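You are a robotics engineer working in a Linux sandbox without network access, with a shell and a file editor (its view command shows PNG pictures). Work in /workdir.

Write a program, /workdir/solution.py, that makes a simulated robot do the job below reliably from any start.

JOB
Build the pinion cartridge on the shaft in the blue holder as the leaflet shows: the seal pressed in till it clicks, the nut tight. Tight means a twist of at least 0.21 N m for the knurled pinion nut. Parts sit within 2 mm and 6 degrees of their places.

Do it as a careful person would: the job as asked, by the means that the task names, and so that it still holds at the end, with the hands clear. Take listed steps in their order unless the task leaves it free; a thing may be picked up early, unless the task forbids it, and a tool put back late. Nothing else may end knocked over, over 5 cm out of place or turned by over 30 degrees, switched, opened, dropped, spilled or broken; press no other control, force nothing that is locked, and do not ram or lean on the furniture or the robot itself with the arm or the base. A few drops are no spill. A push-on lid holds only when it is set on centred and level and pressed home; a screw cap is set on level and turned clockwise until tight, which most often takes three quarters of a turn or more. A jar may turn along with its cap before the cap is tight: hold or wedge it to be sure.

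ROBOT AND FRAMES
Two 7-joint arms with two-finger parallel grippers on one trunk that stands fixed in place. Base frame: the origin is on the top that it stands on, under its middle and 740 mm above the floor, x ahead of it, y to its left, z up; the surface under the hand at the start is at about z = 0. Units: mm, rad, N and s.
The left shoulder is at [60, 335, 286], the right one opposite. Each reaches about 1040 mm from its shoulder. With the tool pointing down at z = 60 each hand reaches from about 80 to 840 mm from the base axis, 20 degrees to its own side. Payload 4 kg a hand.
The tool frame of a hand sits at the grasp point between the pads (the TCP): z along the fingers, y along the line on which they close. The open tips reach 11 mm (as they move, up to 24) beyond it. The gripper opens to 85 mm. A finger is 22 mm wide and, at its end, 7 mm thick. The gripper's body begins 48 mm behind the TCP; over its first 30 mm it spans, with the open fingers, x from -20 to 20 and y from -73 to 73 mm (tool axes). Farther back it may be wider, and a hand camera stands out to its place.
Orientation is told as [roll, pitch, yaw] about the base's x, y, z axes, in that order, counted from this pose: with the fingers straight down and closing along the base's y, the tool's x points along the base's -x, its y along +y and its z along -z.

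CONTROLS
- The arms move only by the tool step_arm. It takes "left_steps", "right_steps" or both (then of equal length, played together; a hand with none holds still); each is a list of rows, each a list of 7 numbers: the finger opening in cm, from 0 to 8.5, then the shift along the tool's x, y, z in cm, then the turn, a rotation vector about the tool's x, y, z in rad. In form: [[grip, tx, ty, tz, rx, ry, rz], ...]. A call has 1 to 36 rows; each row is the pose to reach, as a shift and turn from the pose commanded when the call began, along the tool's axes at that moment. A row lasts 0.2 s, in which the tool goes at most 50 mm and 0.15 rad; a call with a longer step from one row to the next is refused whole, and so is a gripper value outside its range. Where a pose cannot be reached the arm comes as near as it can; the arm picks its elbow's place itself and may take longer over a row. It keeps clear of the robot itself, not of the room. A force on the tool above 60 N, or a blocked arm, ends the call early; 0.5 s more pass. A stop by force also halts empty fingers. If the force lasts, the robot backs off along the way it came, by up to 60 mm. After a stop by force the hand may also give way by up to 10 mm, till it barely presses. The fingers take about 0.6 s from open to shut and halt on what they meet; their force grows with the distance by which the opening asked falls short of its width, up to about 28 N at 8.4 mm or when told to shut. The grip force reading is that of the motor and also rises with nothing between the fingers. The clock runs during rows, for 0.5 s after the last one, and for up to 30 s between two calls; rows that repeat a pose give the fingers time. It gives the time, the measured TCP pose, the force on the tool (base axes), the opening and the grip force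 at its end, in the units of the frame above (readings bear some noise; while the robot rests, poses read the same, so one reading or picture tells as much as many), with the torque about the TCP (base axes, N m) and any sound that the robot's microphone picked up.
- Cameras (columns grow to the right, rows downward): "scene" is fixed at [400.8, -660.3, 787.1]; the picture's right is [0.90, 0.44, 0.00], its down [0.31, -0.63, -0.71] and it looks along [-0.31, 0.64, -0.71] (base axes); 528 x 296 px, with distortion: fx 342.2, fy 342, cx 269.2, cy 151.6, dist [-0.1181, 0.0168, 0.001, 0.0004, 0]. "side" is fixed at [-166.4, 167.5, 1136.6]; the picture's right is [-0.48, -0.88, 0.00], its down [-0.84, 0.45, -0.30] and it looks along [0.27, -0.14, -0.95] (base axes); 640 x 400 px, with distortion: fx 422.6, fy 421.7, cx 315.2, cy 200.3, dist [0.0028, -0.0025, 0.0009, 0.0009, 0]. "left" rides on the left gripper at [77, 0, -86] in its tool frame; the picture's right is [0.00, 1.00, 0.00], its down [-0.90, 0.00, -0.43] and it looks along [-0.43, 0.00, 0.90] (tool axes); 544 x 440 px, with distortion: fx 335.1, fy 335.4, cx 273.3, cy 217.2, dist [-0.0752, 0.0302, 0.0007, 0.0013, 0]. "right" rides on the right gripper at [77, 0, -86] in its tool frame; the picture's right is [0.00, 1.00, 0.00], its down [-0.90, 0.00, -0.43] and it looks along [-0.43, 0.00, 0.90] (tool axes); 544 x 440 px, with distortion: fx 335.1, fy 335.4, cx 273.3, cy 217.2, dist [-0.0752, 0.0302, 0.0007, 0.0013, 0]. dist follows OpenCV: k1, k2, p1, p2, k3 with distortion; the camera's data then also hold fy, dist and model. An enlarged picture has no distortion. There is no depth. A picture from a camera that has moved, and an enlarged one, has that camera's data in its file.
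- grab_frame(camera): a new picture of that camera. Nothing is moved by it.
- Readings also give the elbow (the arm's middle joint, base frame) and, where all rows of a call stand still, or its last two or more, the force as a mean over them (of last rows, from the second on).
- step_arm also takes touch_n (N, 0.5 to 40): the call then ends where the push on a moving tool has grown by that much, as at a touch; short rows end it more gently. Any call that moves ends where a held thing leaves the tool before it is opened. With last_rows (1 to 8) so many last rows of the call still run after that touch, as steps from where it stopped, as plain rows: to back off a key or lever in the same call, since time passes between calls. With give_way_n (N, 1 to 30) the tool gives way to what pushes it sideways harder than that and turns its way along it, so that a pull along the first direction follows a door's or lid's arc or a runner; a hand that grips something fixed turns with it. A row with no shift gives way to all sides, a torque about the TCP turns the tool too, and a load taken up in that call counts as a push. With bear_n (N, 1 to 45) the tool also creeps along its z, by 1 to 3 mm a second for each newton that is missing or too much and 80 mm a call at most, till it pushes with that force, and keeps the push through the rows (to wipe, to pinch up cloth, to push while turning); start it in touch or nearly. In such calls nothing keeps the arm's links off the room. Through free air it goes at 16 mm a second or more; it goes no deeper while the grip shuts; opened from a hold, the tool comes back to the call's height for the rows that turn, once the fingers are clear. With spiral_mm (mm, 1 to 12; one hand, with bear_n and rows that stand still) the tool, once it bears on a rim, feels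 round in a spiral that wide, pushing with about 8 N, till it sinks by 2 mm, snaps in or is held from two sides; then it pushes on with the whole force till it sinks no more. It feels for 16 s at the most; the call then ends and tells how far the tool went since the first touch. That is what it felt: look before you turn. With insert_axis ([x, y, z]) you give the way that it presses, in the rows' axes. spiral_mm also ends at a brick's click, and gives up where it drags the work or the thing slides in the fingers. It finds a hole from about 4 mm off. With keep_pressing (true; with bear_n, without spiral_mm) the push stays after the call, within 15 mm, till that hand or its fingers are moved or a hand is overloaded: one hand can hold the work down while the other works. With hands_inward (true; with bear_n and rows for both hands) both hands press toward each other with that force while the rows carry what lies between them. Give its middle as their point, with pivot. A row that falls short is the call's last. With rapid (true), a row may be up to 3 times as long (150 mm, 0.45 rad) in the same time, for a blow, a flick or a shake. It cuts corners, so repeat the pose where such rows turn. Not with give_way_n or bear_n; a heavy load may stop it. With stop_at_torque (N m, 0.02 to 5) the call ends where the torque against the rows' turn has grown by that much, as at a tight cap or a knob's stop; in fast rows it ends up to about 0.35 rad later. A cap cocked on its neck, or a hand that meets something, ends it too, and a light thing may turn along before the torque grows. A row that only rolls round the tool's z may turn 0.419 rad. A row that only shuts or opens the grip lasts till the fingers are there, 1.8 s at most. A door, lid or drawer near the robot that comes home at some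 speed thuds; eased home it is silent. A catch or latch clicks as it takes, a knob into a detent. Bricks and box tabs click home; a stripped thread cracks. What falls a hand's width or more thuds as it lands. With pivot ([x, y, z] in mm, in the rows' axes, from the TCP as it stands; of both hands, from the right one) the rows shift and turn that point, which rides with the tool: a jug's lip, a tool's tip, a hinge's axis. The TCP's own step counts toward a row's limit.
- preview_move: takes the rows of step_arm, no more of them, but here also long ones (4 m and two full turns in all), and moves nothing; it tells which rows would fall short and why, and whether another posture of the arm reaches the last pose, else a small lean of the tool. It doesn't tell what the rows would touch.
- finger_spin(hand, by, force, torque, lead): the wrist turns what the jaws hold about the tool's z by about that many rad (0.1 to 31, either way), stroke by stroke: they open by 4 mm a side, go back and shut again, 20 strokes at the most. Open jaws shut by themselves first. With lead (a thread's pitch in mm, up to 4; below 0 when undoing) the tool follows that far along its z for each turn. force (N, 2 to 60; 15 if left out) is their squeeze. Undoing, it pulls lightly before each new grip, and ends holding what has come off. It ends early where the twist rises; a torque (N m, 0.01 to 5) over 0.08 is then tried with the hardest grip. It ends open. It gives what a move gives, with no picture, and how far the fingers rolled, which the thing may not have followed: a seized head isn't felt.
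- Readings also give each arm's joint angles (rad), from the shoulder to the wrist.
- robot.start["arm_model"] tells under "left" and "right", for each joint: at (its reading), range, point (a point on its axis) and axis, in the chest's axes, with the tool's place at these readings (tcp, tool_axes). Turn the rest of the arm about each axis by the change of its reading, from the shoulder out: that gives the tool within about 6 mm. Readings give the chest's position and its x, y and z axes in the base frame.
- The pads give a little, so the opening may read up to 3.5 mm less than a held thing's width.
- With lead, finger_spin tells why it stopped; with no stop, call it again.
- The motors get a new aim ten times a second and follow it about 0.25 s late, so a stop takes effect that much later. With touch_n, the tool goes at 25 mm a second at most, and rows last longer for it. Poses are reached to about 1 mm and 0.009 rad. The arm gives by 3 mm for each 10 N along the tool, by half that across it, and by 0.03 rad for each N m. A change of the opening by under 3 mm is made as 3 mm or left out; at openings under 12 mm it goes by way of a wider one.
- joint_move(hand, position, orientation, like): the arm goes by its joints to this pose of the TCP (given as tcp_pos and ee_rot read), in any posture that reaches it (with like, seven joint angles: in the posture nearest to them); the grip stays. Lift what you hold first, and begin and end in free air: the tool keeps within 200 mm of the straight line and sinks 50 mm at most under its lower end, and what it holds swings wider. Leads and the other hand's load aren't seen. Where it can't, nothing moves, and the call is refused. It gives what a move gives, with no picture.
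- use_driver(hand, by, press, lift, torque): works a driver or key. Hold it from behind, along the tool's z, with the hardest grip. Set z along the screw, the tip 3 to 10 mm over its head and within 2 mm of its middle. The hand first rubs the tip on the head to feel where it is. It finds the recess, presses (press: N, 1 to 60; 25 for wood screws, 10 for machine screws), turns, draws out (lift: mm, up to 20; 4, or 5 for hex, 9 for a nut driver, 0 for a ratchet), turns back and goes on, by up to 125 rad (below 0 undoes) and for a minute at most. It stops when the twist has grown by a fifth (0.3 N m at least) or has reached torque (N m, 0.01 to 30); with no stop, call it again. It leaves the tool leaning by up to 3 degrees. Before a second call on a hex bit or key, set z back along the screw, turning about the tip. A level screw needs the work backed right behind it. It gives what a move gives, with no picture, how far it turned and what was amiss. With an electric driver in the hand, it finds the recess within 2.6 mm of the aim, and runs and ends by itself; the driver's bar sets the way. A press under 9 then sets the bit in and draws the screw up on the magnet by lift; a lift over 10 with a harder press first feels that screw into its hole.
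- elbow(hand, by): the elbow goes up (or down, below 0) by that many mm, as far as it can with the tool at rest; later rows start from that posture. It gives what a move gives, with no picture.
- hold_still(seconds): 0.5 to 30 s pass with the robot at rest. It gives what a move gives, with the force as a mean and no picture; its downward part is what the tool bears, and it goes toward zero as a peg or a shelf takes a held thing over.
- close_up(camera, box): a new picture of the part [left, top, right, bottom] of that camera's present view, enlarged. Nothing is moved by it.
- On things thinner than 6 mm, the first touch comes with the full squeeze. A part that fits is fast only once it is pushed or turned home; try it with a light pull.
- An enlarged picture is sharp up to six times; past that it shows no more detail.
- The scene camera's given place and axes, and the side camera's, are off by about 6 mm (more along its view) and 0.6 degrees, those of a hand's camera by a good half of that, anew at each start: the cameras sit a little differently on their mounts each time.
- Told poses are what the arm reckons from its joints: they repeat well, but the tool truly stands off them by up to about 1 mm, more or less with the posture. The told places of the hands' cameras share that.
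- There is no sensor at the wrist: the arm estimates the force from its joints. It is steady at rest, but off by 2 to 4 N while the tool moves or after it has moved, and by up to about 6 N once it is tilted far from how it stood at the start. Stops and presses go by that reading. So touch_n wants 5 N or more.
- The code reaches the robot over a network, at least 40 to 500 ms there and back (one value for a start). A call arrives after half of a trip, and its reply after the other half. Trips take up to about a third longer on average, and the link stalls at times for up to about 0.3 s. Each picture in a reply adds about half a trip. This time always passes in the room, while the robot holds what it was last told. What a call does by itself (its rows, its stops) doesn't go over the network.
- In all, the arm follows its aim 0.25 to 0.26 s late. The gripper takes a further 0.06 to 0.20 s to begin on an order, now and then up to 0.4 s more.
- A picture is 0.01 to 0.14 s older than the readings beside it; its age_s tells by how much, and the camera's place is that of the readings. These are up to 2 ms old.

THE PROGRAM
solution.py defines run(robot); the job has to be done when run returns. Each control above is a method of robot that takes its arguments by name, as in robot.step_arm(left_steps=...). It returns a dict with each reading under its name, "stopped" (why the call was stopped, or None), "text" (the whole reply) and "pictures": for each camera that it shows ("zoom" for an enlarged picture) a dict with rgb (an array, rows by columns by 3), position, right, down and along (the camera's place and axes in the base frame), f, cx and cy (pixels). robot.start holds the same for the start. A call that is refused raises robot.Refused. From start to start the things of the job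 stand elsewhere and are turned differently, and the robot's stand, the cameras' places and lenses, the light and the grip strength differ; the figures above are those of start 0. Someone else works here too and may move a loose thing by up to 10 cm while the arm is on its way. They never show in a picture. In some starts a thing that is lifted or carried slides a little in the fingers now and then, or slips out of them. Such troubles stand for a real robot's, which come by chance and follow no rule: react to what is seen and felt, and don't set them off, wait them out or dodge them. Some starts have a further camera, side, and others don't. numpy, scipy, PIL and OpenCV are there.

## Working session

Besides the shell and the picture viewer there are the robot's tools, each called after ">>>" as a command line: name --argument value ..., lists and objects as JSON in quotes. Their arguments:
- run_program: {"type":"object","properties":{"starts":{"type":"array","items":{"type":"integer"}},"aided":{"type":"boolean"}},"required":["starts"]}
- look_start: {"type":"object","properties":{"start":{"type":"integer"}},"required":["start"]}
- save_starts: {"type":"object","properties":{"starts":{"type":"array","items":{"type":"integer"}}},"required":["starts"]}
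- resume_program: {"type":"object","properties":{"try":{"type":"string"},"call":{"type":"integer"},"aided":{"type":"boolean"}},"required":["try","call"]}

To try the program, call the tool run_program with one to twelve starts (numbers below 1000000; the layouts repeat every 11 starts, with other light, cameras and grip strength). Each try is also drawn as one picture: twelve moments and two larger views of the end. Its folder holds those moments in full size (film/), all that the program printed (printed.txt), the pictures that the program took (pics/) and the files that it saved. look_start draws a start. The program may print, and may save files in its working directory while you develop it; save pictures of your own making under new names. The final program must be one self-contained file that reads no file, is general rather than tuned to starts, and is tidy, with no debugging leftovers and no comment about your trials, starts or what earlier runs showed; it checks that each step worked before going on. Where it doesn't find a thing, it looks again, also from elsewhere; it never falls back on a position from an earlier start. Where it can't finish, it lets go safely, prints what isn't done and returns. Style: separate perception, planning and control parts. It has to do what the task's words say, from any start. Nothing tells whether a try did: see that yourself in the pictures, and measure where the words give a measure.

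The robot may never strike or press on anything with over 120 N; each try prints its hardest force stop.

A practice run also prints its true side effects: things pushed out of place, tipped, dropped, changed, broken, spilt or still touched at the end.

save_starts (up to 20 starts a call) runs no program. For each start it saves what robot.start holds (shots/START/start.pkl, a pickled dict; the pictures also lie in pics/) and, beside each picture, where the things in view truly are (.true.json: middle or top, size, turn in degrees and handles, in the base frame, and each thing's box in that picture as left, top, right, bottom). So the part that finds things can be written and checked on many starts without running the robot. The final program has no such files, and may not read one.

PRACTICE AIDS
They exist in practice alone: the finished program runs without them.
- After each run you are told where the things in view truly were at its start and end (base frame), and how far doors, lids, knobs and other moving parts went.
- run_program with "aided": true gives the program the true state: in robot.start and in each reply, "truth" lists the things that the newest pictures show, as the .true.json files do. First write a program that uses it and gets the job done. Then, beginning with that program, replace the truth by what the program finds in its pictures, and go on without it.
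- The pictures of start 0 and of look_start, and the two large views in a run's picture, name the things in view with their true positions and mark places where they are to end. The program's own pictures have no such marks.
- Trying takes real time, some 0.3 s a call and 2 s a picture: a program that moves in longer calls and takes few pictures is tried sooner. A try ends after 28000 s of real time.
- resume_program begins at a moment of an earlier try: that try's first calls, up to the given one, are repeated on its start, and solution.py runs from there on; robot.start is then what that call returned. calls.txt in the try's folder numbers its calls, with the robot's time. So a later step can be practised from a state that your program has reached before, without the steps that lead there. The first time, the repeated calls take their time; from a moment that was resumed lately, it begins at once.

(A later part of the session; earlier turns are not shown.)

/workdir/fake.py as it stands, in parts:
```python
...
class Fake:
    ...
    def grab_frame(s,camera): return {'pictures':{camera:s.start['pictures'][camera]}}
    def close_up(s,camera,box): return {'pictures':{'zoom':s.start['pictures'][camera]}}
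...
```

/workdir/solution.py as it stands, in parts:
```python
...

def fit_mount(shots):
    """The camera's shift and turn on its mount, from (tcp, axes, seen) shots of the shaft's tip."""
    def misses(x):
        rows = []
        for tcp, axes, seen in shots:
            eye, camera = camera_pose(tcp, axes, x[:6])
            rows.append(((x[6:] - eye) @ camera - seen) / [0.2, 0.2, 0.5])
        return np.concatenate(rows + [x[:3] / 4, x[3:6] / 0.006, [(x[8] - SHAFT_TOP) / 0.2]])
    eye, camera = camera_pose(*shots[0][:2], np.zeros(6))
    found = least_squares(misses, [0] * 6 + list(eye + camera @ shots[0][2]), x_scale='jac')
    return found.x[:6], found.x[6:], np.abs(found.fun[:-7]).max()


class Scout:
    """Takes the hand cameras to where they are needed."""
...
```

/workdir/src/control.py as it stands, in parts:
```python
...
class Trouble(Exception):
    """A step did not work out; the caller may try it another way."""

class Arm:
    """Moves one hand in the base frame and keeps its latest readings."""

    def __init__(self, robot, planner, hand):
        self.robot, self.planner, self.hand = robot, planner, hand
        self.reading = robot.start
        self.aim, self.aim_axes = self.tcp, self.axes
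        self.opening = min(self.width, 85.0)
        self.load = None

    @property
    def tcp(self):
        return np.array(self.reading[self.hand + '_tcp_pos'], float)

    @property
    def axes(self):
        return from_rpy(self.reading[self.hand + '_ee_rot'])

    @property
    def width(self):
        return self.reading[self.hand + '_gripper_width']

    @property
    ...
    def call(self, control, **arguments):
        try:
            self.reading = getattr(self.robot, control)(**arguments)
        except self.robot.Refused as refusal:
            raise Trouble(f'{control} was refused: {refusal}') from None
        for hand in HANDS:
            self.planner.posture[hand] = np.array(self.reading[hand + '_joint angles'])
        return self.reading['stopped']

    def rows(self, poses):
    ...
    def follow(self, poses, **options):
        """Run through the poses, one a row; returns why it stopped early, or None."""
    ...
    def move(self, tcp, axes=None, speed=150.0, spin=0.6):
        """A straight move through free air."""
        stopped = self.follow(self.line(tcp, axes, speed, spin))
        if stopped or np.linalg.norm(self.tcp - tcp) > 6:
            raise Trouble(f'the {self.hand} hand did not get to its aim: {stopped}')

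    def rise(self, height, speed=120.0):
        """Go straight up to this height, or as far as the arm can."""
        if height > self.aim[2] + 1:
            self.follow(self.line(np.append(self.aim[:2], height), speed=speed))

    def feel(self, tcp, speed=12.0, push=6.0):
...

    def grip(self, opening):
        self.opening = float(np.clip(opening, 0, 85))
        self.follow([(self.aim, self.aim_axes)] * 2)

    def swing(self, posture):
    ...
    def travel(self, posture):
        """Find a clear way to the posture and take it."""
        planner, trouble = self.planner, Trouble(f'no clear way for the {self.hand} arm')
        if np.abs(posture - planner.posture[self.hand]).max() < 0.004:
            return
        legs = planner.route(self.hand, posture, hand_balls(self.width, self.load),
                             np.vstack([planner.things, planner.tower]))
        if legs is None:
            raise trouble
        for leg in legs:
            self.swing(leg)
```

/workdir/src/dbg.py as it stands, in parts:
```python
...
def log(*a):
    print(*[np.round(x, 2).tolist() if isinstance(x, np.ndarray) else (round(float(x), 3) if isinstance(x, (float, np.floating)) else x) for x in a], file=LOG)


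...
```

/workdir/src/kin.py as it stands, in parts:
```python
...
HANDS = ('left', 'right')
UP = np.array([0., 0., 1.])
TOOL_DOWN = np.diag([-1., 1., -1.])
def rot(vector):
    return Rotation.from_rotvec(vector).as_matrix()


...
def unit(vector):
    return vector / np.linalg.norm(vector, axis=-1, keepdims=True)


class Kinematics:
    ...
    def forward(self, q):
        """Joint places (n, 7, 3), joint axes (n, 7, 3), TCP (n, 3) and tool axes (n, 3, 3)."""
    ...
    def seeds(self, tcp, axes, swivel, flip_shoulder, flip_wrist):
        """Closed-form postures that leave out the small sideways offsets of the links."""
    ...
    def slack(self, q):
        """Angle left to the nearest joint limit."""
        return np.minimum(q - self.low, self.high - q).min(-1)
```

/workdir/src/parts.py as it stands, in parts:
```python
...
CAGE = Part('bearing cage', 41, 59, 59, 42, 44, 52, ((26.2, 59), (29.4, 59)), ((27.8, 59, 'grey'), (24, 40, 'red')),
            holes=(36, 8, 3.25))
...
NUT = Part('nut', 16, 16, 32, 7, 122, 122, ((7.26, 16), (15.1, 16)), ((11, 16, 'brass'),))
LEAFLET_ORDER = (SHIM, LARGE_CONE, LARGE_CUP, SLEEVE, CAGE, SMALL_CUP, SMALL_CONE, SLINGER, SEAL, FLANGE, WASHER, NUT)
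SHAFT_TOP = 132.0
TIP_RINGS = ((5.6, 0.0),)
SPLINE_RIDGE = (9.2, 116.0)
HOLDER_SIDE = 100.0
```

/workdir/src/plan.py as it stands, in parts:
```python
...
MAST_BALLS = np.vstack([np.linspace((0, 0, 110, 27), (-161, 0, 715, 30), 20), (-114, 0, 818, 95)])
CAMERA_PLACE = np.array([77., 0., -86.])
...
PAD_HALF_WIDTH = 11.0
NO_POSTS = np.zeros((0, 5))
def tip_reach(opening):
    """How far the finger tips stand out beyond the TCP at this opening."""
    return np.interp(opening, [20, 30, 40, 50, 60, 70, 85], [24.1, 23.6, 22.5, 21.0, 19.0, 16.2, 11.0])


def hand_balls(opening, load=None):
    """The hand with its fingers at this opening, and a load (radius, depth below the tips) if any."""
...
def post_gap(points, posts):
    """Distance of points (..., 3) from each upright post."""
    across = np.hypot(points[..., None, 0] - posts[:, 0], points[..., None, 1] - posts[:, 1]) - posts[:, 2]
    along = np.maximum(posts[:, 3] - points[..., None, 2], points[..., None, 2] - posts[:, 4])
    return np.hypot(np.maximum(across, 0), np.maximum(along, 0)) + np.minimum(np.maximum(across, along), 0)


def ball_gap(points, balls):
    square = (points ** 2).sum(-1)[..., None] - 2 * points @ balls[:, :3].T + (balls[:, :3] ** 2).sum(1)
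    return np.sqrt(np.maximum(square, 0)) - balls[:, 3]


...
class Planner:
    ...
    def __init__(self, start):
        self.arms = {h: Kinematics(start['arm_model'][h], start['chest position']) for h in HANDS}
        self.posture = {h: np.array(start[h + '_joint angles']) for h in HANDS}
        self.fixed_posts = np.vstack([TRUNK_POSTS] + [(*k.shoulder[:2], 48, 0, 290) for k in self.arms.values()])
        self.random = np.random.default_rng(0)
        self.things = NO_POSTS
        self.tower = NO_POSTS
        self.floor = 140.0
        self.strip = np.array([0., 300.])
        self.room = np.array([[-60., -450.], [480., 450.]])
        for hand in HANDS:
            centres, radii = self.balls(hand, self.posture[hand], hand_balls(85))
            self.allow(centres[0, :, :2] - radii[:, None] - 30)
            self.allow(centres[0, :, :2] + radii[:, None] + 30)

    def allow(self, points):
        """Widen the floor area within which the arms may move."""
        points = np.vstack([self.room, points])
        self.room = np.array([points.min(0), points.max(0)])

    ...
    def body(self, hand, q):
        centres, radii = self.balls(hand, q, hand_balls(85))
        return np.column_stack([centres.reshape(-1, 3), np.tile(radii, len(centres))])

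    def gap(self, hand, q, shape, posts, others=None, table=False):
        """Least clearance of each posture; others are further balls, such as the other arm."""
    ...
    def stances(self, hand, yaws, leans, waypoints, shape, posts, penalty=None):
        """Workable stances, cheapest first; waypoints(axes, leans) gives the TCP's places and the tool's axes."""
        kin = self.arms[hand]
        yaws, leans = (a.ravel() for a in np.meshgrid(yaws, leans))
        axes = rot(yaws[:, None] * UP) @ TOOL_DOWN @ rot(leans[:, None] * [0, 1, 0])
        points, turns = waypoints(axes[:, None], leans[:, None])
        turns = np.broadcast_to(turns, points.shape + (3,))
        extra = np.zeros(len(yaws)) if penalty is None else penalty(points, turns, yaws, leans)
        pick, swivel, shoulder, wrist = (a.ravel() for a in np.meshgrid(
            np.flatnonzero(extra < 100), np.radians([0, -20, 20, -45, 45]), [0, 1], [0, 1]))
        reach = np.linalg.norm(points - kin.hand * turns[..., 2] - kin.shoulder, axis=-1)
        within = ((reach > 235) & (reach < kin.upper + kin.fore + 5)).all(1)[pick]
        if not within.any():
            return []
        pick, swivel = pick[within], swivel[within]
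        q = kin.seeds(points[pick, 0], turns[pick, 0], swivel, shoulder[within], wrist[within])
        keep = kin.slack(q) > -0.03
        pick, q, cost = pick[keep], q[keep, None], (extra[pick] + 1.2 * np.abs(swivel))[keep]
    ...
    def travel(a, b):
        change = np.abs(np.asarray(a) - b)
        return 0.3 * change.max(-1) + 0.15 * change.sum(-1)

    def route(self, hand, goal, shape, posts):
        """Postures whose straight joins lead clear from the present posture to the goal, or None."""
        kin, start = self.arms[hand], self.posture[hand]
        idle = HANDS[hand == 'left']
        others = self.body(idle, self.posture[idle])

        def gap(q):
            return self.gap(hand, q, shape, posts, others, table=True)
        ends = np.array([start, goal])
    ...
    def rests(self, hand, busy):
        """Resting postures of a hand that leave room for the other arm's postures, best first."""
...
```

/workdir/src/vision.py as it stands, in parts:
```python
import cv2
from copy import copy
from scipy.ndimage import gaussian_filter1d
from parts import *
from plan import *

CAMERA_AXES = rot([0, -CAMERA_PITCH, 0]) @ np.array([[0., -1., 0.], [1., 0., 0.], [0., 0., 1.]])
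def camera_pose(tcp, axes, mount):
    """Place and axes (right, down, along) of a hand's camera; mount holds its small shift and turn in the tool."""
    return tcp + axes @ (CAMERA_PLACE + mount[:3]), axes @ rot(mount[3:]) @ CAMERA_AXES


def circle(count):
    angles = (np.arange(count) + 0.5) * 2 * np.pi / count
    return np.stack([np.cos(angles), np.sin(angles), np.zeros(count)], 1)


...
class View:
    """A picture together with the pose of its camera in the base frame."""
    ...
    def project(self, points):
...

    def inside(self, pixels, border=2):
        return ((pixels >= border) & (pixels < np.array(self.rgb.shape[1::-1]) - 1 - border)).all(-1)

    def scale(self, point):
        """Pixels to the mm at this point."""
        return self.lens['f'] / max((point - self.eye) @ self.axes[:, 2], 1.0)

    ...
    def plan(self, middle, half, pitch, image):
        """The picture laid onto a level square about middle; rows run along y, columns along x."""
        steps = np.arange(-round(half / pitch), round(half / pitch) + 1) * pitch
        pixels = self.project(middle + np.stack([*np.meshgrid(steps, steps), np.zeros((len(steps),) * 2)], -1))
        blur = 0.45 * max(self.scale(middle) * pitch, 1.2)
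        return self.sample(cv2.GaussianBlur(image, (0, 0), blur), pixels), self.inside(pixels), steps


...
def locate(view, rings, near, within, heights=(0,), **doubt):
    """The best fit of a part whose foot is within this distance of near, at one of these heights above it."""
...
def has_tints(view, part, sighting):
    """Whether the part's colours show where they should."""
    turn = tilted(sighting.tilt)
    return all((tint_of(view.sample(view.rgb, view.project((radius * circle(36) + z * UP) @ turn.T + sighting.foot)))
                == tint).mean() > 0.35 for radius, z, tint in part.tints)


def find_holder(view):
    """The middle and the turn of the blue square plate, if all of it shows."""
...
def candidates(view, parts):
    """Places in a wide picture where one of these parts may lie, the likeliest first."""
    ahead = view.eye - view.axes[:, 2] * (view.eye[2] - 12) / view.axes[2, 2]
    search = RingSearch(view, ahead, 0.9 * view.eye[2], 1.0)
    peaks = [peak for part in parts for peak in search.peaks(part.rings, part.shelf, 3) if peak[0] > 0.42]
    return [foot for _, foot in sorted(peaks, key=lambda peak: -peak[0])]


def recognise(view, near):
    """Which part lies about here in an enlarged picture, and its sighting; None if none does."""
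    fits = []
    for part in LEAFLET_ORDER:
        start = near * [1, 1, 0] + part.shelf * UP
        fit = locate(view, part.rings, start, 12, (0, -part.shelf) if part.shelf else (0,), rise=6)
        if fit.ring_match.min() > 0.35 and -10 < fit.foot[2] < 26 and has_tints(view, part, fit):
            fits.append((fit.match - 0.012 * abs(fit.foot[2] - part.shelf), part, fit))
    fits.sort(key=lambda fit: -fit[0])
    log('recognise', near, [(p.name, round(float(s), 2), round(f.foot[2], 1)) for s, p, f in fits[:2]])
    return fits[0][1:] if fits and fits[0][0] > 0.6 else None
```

View /workdir/m1.png

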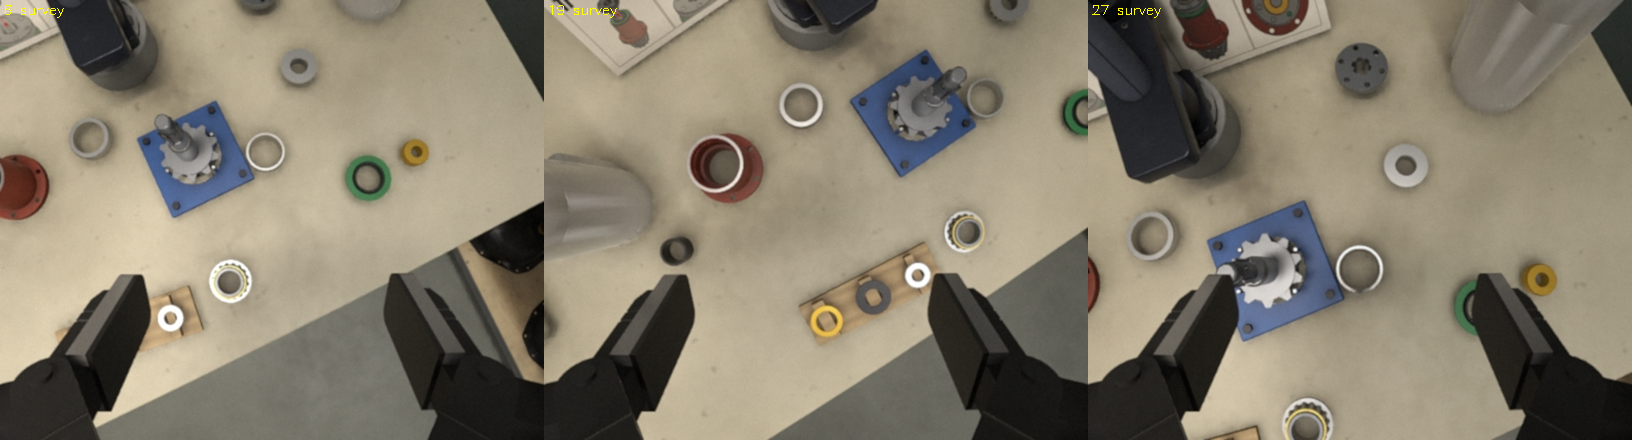

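View /workdir/m.png

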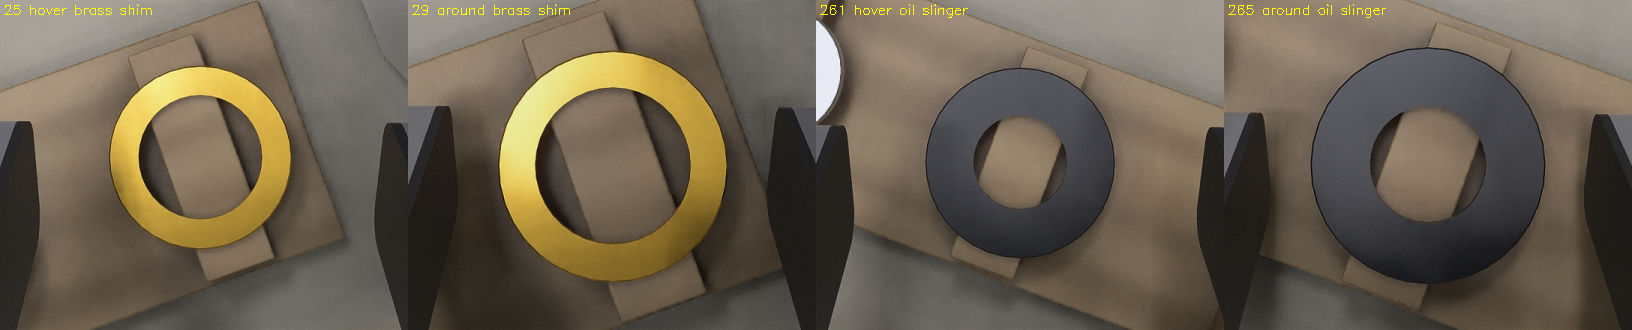

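```bash
cd /workdir && mkdir -p old && cp -r src old/src_0345 && cat > src/bench.py <<'E'
from scipy.spatial import Delaunay
from plan import *
from parts import *

ALL_YAWS = np.radians(np.arange(-180, 180, 15))
FINE_YAWS = np.radians(np.arange(-180, 180, 10))


class Bench:
    """What is known of the work: where the shaft stands, what is on it, and where the loose parts lie."""

    def __init__(self, planner):
        self.planner = planner
        self.tip = None
        self.phase = 0.0
        self.holder_yaw = 0.0
        self.places = {}
        self.first_places = {}
        self.last_places = {}
        self.fitted = []

    @property
    def axis(self):
        return self.tip * [1, 1, 0]

    def note_holder(self, middle, yaw):
        self.tip, self.holder_yaw = np.append(middle, SHAFT_TOP), yaw
        self.planner.allow(middle + [[-330, -420], [330, 420]])
        self.update()

    def note(self, part, foot):
        self.places[part] = self.last_places[part] = foot
        self.first_places.setdefault(part, foot)
        self.update()

    def forget(self, part):
        self.places.pop(part, None)
        self.update()

    def close_survey(self):
        """With the parts found, the arms may go low between them."""
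        xs = [foot[0] for foot in self.places.values()] + [self.tip[0]]
        self.planner.strip = np.array([min(xs) - 70, max(xs) + 70])
        self.planner.floor = 0.0

    def may_hold_part(self, point):
        return self.tip is None or 40 < np.hypot(*(point - self.tip)[:2]) < 560

    def likelihood(self, spots, parts):
        """How likely each spot is to hold what is missing: in front of the robot, round the holder, where it was."""
        if self.tip is None:
            return np.exp(-(((spots[:, :2] - (160, 0)) / (110, 450)) ** 2).sum(1))
        around = 1 / (1 + (np.abs((spots - self.tip)[:, :2] / (200, 350)) ** 6).sum(1)) ** 2
        return sum(0.05 * around + 1 / (1 + (np.hypot(*(spots - self.last_places[part])[:, :2].T) / 120) ** 8)
                   if part in self.last_places else around for part in parts)

    def rib_posts(self):
        return np.array([(*foot[:2], 30, 0, part.shelf)
                         for part, foot in self.first_places.items() if part.shelf]).reshape(-1, 5)

    def board_yaws(self):
        """Turns of the tool at which the fingers close across the ribs, that is, along the board."""
        ribs = self.rib_posts()[:, :2]
        if len(ribs) < 2:
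            return FINE_YAWS
        x, y = np.linalg.svd(ribs - ribs.mean(0))[2][0]
        return np.arctan2(y, x) + np.radians([side + turn for side in (90, 270) for turn in (-20, -10, 0, 10, 20)])

    def posts(self, without=None):
        """The loose parts and their board, as upright posts."""
        loose = [(*foot[:2], part.radius, 0, foot[2] + part.height)
                 for part, foot in self.places.items() if part is not without]
        return np.vstack([NO_POSTS if without and without.shelf else self.rib_posts(), *loose])

    def shaft_posts(self):
        return np.array([(*self.tip[:2], radius, 0, top) for radius, top in ((7, 132), (10, 116), (12.5, 90))])

    def free_spots(self, part, near):
        """Bare spots among the laid-out parts with room for this one, the nearest first."""
        corners = np.array([foot[:2] for foot in self.first_places.values()])
        spots = np.mgrid[-200:201:25, -350:351:25, 0:1].reshape(3, -1).T + self.axis
        posts = np.vstack([self.posts(without=part), self.rib_posts(), self.planner.tower, self.planner.fixed_posts])
        spots = spots[(Delaunay(corners).find_simplex(spots[:, :2]) >= 0)
                      & (post_gap(spots, posts).min(1) > part.radius + 22)]
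        return spots[np.argsort(np.linalg.norm(spots - near, axis=1))]

    def update(self):
        """Tell the planner what stands on the bench."""
        self.planner.things = self.posts()
        if self.tip is None:
            return
        holder = np.array([(0, 0, 50, 0, 9), (0, 0, 38, 0, 42)] + [
            (sx * x, sy * y, r, 0, 14) for sx in (-1, 1) for sy in (-1, 1)
            for x, y, r in ((41, 41, 11), (36, 22, 15), (22, 36, 15))], float)
        holder[:, :2] = holder[:, :2] @ rot(self.holder_yaw * UP)[:2, :2].T + self.tip[:2]
        stack = [(*self.tip[:2], part.width / 2, 0, part.seat + part.height) for part in self.fitted]
        stack += [(*self.tip[:2], CAGE.radius, 0, 53)] * (CAGE in self.fitted)
        self.planner.tower = np.vstack([holder, self.shaft_posts()] + stack)
E
cat > src/tactics.py <<'E'
from bench import *

BEST_LEAN = np.radians(30)                       # the camera then looks straight down through a held part's bore
CARRY_LEANS = np.radians([26, 30, 34, 38])
THIN_PART_LEANS = np.radians([10, 18, 44])       # a thin ring shows the shaft from these as well
SHIFT_LEANS = np.radians([-20, -10, 0, 10, 20, 30, 40])
SPIN_LEANS = np.radians([0, -3, 3, -5, 5, -7, 7, -10, 10])
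SIXTH = np.pi / 3
NUT_FIRST_TURN = 1.1
PRESS_OPENING = 42.0


def hold_offset(axes, leans, part):
    """From the part's foot to the TCP, so that the lower corners of the pads grip it a little past its middle."""
    slope = np.maximum(np.abs(np.tan(leans)), 1e-6)
    past = np.clip(4 / slope, 5, PAD_HALF_WIDTH * np.cos(leans))
    side = np.where(leans >= 0, 1., -1.)[..., None]
    corner = (part.hold - past * slope)[..., None] * UP - side * past[..., None] * unit(axes[..., 0] * [1, 1, 0])
    return corner + side * PAD_HALF_WIDTH * axes[..., 0] - tip_reach(part.width) * axes[..., 2]


class Tactics:
    """Chooses the hand and the stance for each step of the job."""

    def __init__(self, planner, bench):
        self.planner, self.bench = planner, bench

    def upright(self, hand, part, foot, rises, yaws, leans, posts, twists=0):
        """Stances that hold the part level at these heights above foot, turned by twists about its axis."""
        rises, twists = np.broadcast_arrays(rises, twists)

        def waypoints(axes, leans):
            turns = rot(twists[:, None] * UP) @ axes
            return foot + hold_offset(turns, leans + 0 * rises, part) + rises[:, None] * UP, turns
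        return self.planner.stances(hand, yaws, leans, waypoints, hand_balls(part.width + 14), posts,
                                    lambda leans: 6 * np.abs(leans - BEST_LEAN))

    def on_bench(self, hand, part, foot, leans):
        """Stances to take or to leave a loose part: above it, half way down, and round it."""
        yaws = self.bench.board_yaws() if foot[2] > 11 else FINE_YAWS
        posts = np.vstack([self.bench.posts(without=part), self.planner.tower])
        return self.upright(hand, part, foot, (part.height - part.hold + 45, 15, 0), yaws, leans, posts)

    def on_shaft(self, hand, part, yaws, leans):
        """Stances to bring a part down over the shaft; for the nut, to give it its first turn too."""
        lowest = max(part.seat, part.ledge + 4 - part.hold)
        posts = np.vstack([self.bench.posts(without=part), self.bench.shaft_posts()])
        twists = (0, 0, -NUT_FIRST_TURN / 2, -NUT_FIRST_TURN) if part is NUT else 0
        rises = (165, 130, 130, 130) if part is NUT else (165, 130, lowest)
        return self.upright(hand, part, self.bench.axis, rises, yaws, leans, posts, twists)

    def pairs(self, firsts, seconds):
        """Each first stance with the second one that follows it best at the same lean, and their joint cost."""
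        found = []
        for first in firsts[:150]:
            matching = [second for second in seconds if second.lean == first.lean][:30]
            if matching:
                costs = [s.cost + 0.4 * self.planner.travel(first.postures[0], s.postures[0]) for s in matching]
                found.append((self.planner.effort(first) + min(costs), first, matching[np.argmin(costs)]))
        return found

    def carry(self, part, foot, ready):
        """The best stance to take a part from foot to the shaft, or None; ready are the hands already in use."""
        for leans in (CARRY_LEANS, THIN_PART_LEANS)[:2 if part.shelf else 1]:
            options = [(cost + (hand not in ready), first) for hand in HANDS for cost, first, _ in self.pairs(
                self.on_bench(hand, part, foot, leans), self.on_shaft(hand, part, ALL_YAWS, leans))]
            if options:
                return min(options, key=lambda option: option[0])[1]
        return None

    def relay(self, part, ready):
        """A stance to take a part that is awkward to reach, and a spot for it that is not; or None."""
        foot = self.bench.places[part]
        firsts = {hand: self.on_bench(hand, part, foot, SHIFT_LEANS) for hand in HANDS}
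        for spot in self.bench.free_spots(part, foot)[:60:3]:
            options = [option for hand in HANDS if firsts[hand]
                       for option in self.pairs(firsts[hand], self.on_bench(hand, part, spot, SHIFT_LEANS))]
            if options and self.carry(part, spot, ready):
                return min(options, key=lambda option: option[0])[1], spot
        return None

    def over_shaft(self, hands, heights, opening):
        """Stances with the finger tips on either side of the shaft at these heights and the camera above it."""
        def waypoints(axes, leans):
            tips = self.bench.axis + np.array(heights)[:, None] * UP
            return tips + PAD_HALF_WIDTH * axes[..., 0] - tip_reach(opening) * axes[..., 2], axes
        posts = np.vstack([self.bench.posts(), self.bench.shaft_posts()])
        return [stance for hand in hands for stance in self.planner.stances(
            hand, ALL_YAWS, CARRY_LEANS, waypoints, hand_balls(opening), posts,
            lambda leans: 12 * np.abs(leans - BEST_LEAN))]

    def round_nut(self, ready):
        """Stances as upright as may be, in which the wrist is free to roll both ways with the nut in the jaws."""
        for sweep in (1.3, 0.8, 0.4):
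            rolls = rot(np.array([0, 0, 0.5, 1, 0, -0.5, -1])[:, None] * sweep * UP)
            rises = np.array([175] + [131] * 6)[:, None] * UP

            def waypoints(axes, leans):
                return self.bench.axis + rises - (tip_reach(NUT.width) - 6) * axes[..., 2], axes @ rolls
            stances = [stance for hand in HANDS for stance in self.planner.stances(
                hand, ALL_YAWS, SPIN_LEANS, waypoints, hand_balls(NUT.width + 16), self.bench.posts(),
                lambda leans: 25 * np.abs(leans) + (hand not in ready))]
            if stances:
                return stances
        return []

    def round_tip(self, hand):
        """Stances that show the shaft's tip to the hand's camera from several sides and distances."""
        sights = np.array([(10, 0, 62)] * 4 + [(10, 35, 62), (10, -35, 62), (-10, 0, 125)], float)
        posts = np.vstack([self.planner.things, self.planner.tower])
        for roll in (0.55, 0.3):
            rolls = rot(np.array([0, roll, 0, -roll, 0, 0, 0])[:, None] * UP)

            def waypoints(axes, leans):
                turns = axes @ rolls
                return self.bench.tip - (turns @ sights[..., None])[..., 0], turns
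            stances = self.planner.stances(hand, ALL_YAWS, np.radians([0, 10, 20, 30, 40]), waypoints,
                                           hand_balls(85), posts)
            if stances:
                return stances
        return []
E
python3 - <<'E'
import re
p='src/plan.py'; t=open(p).read()
t=t.replace("extra = np.zeros(len(yaws)) if penalty is None else penalty(points, turns, yaws, leans)\n        pick, swivel, shoulder, wrist = (a.ravel() for a in np.meshgrid(\n            np.flatnonzero(extra < 100), np.radians([0, -20, 20, -45, 45]), [0, 1], [0, 1]))",
"extra = self.whim * self.random.random(len(yaws)) + (0 if penalty is None else penalty(leans))\n        pick, swivel, shoulder, wrist = (a.ravel() for a in np.meshgrid(\n            np.arange(len(yaws)), np.radians([0, -20, 20, -45, 45]), [0, 1], [0, 1]))")
t=t.replace("        self.floor = 140.0\n","        self.whim = 0.0          # weight of chance in the choice of stances, raised to try a step another way\n        self.floor = 140.0\n")
t=t.replace('''    def route(self''','''    def effort(self, stance):
        """The stance's own cost together with that of the way to it."""
        return stance.cost + 0.35 * self.travel(stance.postures[0], self.posture[stance.hand])

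    def route(self''')
open(p,'w').write(t)

p='src/control.py'; t=open(p).read()
t=t.replace('''class Arm:''','''class Dropped(Trouble):
    """The held part has left the fingers."""


class Arm:''')
t=t.replace('''        self.load = None

    @property
    def tcp''','''        self.part = None
        self.lean = 0.0
        self.sounds = []

    @property
    def tcp''')
t=t.replace('''    @property
    def moment(self):
        return np.array(self.reading[self.hand + '_moment'], float)

''','')
t=t.replace('''        return self.reading['stopped']
''','''        self.sounds.append(self.reading.get('heard') or '')
        stopped = self.reading['stopped']
        if stopped and self.part and 'left the tool' in stopped:
            self.aim, self.aim_axes = self.tcp, self.axes
            raise Dropped(f'the {self.part.name} slipped out of the fingers')
        return stopped
''')
t=t.replace('''        if height > self.aim[2] + 1:
            self.follow(self.line(np.append(self.aim[:2], height), speed=speed))
''','''        for _ in range(3):
            if height < self.aim[2] + 1 or not self.follow(self.line(np.append(self.aim[:2], height), speed=speed)):
                return
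''')
t=t.replace('''    def grip(self, opening):
        self.opening = float(np.clip(opening, 0, 85))
        self.follow([(self.aim, self.aim_axes)] * 2)
''','''    def bear(self, force, poses=None):
        """Push along the fingers with this force, while standing still or running through the poses."""
        self.follow(poses or [(self.aim, self.aim_axes)] * 8, bear_n=force)

    def arc(self, centre, angles):
        """Poses turned by these angles about the upright through centre."""
        return [(centre + turn @ (self.aim - centre), turn @ self.aim_axes) for turn in rot(np.outer(angles, UP))]

    def grip(self, opening):
        if abs(opening - self.opening) > 0.5:
            self.opening = float(np.clip(opening, 0, 85))
            self.follow([(self.aim, self.aim_axes)] * 2)

    def release(self):
        """Open the fingers just clear of the held part."""
        part, self.part = self.part, None
        self.grip(part.width + 14)

    def spin(self, angle, torque):
        """Turn a nut on with the wrist; returns how far the fingers rolled and whether the torque was reached."""
        stopped = self.call('finger_spin', hand=self.hand, by=angle, force=20, torque=torque, lead=NUT_PITCH) or ''
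        self.aim, self.aim_axes, self.opening = self.tcp, self.axes, self.width
        return abs(self.reading['fingers rolled']), 'twist' in stopped
''')
t=t.replace('''        legs = planner.route(self.hand, posture, hand_balls(self.width, self.load),
                             np.vstack([planner.things, planner.tower]))
        if legs is None:
            raise trouble
''','''        shape = hand_balls(self.width, self.part and (self.part.radius, max(self.part.hold, 0)))
        legs = planner.route(self.hand, posture, shape, np.vstack([planner.things, planner.tower]))
        if legs is None:
            raise Trouble(f'no clear way for the {self.hand} arm')
''').replace("        planner, trouble = self.planner, Trouble(f'no clear way for the {self.hand} arm')\n","        planner = self.planner\n")
t=t.replace('from plan import *','from plan import *\nfrom parts import *')
open(p,'w').write(t)

p='src/parts.py'; t=open(p).read()
t=t.replace("HOLDER_SIDE = 100.0","HOLDER_SIDE = 100.0\nNUT_PITCH = 1.5")
open(p,'w').write(t)
E
cat > src/scout.py <<'E'
from control import *
from vision import *
from tactics import *


class Scout:
    """Takes the hands, and with them the cameras, to where they are needed."""

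    def __init__(self, robot, planner, arms, bench, tactics):
        self.robot, self.planner, self.arms, self.bench, self.tactics = robot, planner, arms, bench, tactics
        self.mounts = {}

    def go(self, arm, postures):
        """Take the arm to the first of these postures, after moving the other one out of the way of all."""
        idle = self.arms[HANDS[arm.hand == 'left']]
        way = np.linspace(self.planner.posture[arm.hand], postures[0], 5)
        for rest in self.planner.rests(idle.hand, np.vstack([way[1:], postures]))[:4]:
            with suppress(Trouble):
                idle.travel(rest)
                break
        arm.travel(postures[0])

    def take(self, stances, opening=None):
        """Go to the start of the best stance to which there is a way; returns its arm and the stance."""
        for stance in sorted(stances, key=self.planner.effort)[:16:3]:
            arm = self.arms[stance.hand]
            try:
                arm.grip(opening or arm.opening)
                self.go(arm, stance.postures)
                return arm, stance
            except Dropped:
                raise
            except Trouble:
                log('take failed', sys.exc_info()[1])  # dbg
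                continue
        raise Trouble('no arm can get there')

    def look(self, arm, point=None, radius=None):
        """A picture from the resting hand; enlarged about a point if one is given."""
        arm.call('hold_still', seconds=0.5)
        return self.picture(arm, point, radius)

    def picture(self, arm, point=None, radius=None):
        pose = camera_pose(arm.tcp, arm.axes, self.mounts.get(arm.hand, np.zeros(6)))
        if point is None:
            return View(self.robot.grab_frame(camera=arm.hand)['pictures'][arm.hand], pose)
        whole = View(self.robot.start['pictures'][arm.hand], pose)
        size = np.array(whole.rgb.shape[1::-1])
        half = size / 2 * np.clip(2 * radius * whole.scale(point) / size[1], 1 / 6, 0.99)
        middle = np.clip(whole.project(point), half, size - half)
        box = [int(round(v)) for v in (*(middle - half), *(middle + half))]
        return View(self.robot.close_up(camera=arm.hand, box=box)['pictures']['zoom'], pose)

    def outlooks(self, hand):
        """Random postures from which the hand's camera looks down on the bench, with the camera's poses."""
        planner, kin, count = self.planner, self.planner.arms[hand], 1500
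        draw = planner.random.uniform
        tcp = draw((*planner.room[0], 235), (*planner.room[1], 310), (count, 3))
        axes = rot(draw(-np.pi, np.pi, (count, 1)) * UP) @ TOOL_DOWN @ rot(draw(0.15, 0.7, (count, 1)) * [0, 1, 0])
        reach = np.linalg.norm(tcp - kin.hand * axes[:, :, 2] - kin.shoulder, axis=1)
        q = kin.seeds(tcp, axes, *np.zeros((3, count)))[(reach > 250) & (reach < 710)]
        q = q[kin.slack(q) > 0.15]
        q = q[planner.gap(hand, q, hand_balls(85), np.vstack([planner.things, planner.tower]), table=True) > 30]
        _, _, tcp, axes = kin.forward(q)
        return q, tcp + axes @ CAMERA_PLACE, axes @ CAMERA_AXES

    def chances(self, eyes, cameras, spots, hand=None):
        """The chance that a thing at each spot is made out from each camera pose; with hand, past the robot too."""
        rays = spots - eyes[:, None]
        x, y, z = np.moveaxis(rays @ cameras, -1, 0)
        framed = (np.abs(x) < 0.72 * z) & (y > -0.56 * z) & ((y < 0.08 * z) | (y < 0.42 * z) & (np.abs(x) < 0.22 * z))
        chance = framed * np.interp(-unit(rays)[..., 2], np.cos(np.radians([48, 38, 24])), [0, 0.5, 0.92])
        if hand:
            idle = HANDS[hand == 'left']
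            bodies = np.vstack([self.planner.body(idle, self.planner.posture[idle]), MAST_BALLS])
            posts = np.vstack([self.planner.fixed_posts, self.planner.tower])
            for eye, row in zip(eyes, chance):
                line = eye + np.linspace(0.1, 0.97, 12)[:, None] * (spots[row > 0] - eye)[:, None]
                row[row > 0] *= np.minimum(post_gap(line, posts).min((1, 2)), ball_gap(line, bodies).min((1, 2))) > 15
        return chance

    def next_outlook(self, spots, weights):
        """Move one of the cameras to where it stands to find the most for the way; returns its arm."""
        planner, options = self.planner, []
        for hand in HANDS:
            q, eyes, cameras = self.outlooks(hand)
            way = 1.5 + planner.travel(q, planner.posture[hand])
            best = np.argsort(-(self.chances(eyes, cameras, spots) @ weights) / way)[:40]
            gains = self.chances(eyes[best], cameras[best], spots, hand) @ weights / way[best]
            options += [(gain, hand, posture) for gain, posture in zip(gains, q[best])]
        for _, hand, posture in sorted(options, key=lambda option: -option[0])[:10]:
            with suppress(Trouble):
                self.arms[hand].grip(85)
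                self.go(self.arms[hand], posture[None])
                return self.arms[hand]
        raise Trouble('there is no place to look from')

    def scan(self, arm, view, parts):
        """Take a close look at whatever in the view may be one of these parts, and note where they lie."""
        bench, tried = self.bench, []
        for near in candidates(view, parts):
            known = tried + list(bench.places.values())
            if any(np.hypot(*(near - foot)[:2]) < 22 for foot in known) or not bench.may_hold_part(near):
                continue
            tried.append(near)
            part, foot = recognise(self.picture(arm, near + 15 * UP, 48), near)
            if part and part not in bench.fitted:
                bench.note(part, foot)
            if all(part in bench.places for part in parts):
                return

    def search(self, parts, views=12):
        """Look over the bench, from one place after another, till the holder and these parts are found."""
        bench = self.bench
        spots = np.mgrid[-150:520:30, -900:901:30, 10:11].reshape(3, -1).T.astype(float)
        spots = spots[post_gap(spots, self.planner.fixed_posts).min(1) > 15]
        unseen = np.ones(len(spots))
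        for _ in range(views):
            missing = [part for part in parts if part not in bench.places]
            if bench.tip is not None and not missing:
                return
            weights = unseen * bench.likelihood(spots, missing)
            wanted = weights > 0.02 * weights.max()
            arm = self.next_outlook(spots[wanted], weights[wanted])
            view = self.look(arm)
            holder = find_holder(view) if bench.tip is None else None
            log('survey', arm.hand, view.eye, holder)  # dbg
            if holder:
                bench.note_holder(*holder)
            self.scan(arm, view, missing)
            unseen *= 1 - self.chances(view.eye[None], view.axes[None], spots, arm.hand)[0]

    def calibrate(self, hand):
        """Learn how the hand's camera sits, from several views of the shaft's tip."""
        arm, stance = self.take(self.tactics.round_tip(hand), 85)
        tip, shots = self.bench.tip, []
        for k, (tcp, axes) in enumerate(zip(stance.points, stance.turns)):
            arm.move(tcp, axes)
            if k == 2:
                continue
            view = self.look(arm, tip, 18 if shots else 30)
            seen = locate(view, TIP_RINGS, tip, 8 if shots else 16, (-5, 0, 5), rise=10)
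            log('calib', seen.foot, seen.match)  # dbg
            if seen.match > 0.7:
                tip = seen.foot
                shots.append((arm.tcp, arm.axes, (seen.foot - view.eye) @ view.axes))
        mount, tip, miss = fit_mount(shots) if len(shots) >= 5 else (None, None, np.inf)
        log('mount', hand, len(shots), mount, tip, miss)  # dbg
        if miss > 3:
            raise Trouble("the shaft's tip did not show clearly")
        self.mounts[hand] = mount
        self.bench.tip = np.append(tip[:2], SHAFT_TOP)
        self.bench.update()
E
python3 - <<'E'
p='/workdir/src/vision.py'; t=open(p).read()
t=t.replace('from copy import copy\n','from copy import copy\nfrom scipy.optimize import least_squares\n')
t=t.replace('''def circle(count):''','''def fit_mount(shots):
    """The camera's mount, the shaft's tip and the worst misfit, from (tcp, axes, seen) shots of the tip."""
    def misses(x):
        rows = []
        for tcp, axes, seen in shots:
            eye, camera = camera_pose(tcp, axes, x[:6])
            rows.append(((x[6:] - eye) @ camera - seen) / [0.2, 0.2, 0.5])
        return np.concatenate(rows + [x[:3] / 4, x[3:6] / 0.006, [(x[8] - SHAFT_TOP) / 0.2]])
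    eye, camera = camera_pose(*shots[0][:2], np.zeros(6))
    found = least_squares(misses, [0] * 6 + list(eye + camera @ shots[0][2]), x_scale='jac')
    return found.x[:6], found.x[6:], np.abs(found.fun[:-7]).max()


def circle(count):''')
a=t.index('def recognise')
t=t[:a]+'''def recognise(view, near):
    """Which part lies about here in an enlarged picture, and where its foot is; None twice if none does."""
    best, found = 0.52, (None, None)
    for part in LEAFLET_ORDER:
        start = near * [1, 1, 0] + part.shelf * UP
        fit = locate(view, part.rings, start, 12, (0, -part.shelf) if part.shelf else (0,), rise=6)
        score = fit.match - 0.008 * abs(fit.foot[2] - part.shelf)
        if score > 0.4 and has_tints(view, part, fit): log('recognise', near, part.name, score, fit.ring_match, fit.foot[2])  # dbg
        if score > best and fit.ring_match.min() > 0.3 and -18 < fit.foot[2] < 32 and has_tints(view, part, fit):
            best, found = score, (part, view.level(fit.foot, part.shelf))
    return found
'''
t=t.replace('''    def inside(self''','''    def level(self, point, height):
        """Where the line of sight through a point has this height; a thing's direction is surer than its distance."""
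        return self.eye + (point - self.eye) * (self.eye[2] - height) / (self.eye[2] - point[2])

    def inside(self''')
open(p,'w').write(t)
E
```

```text
(no output)
```

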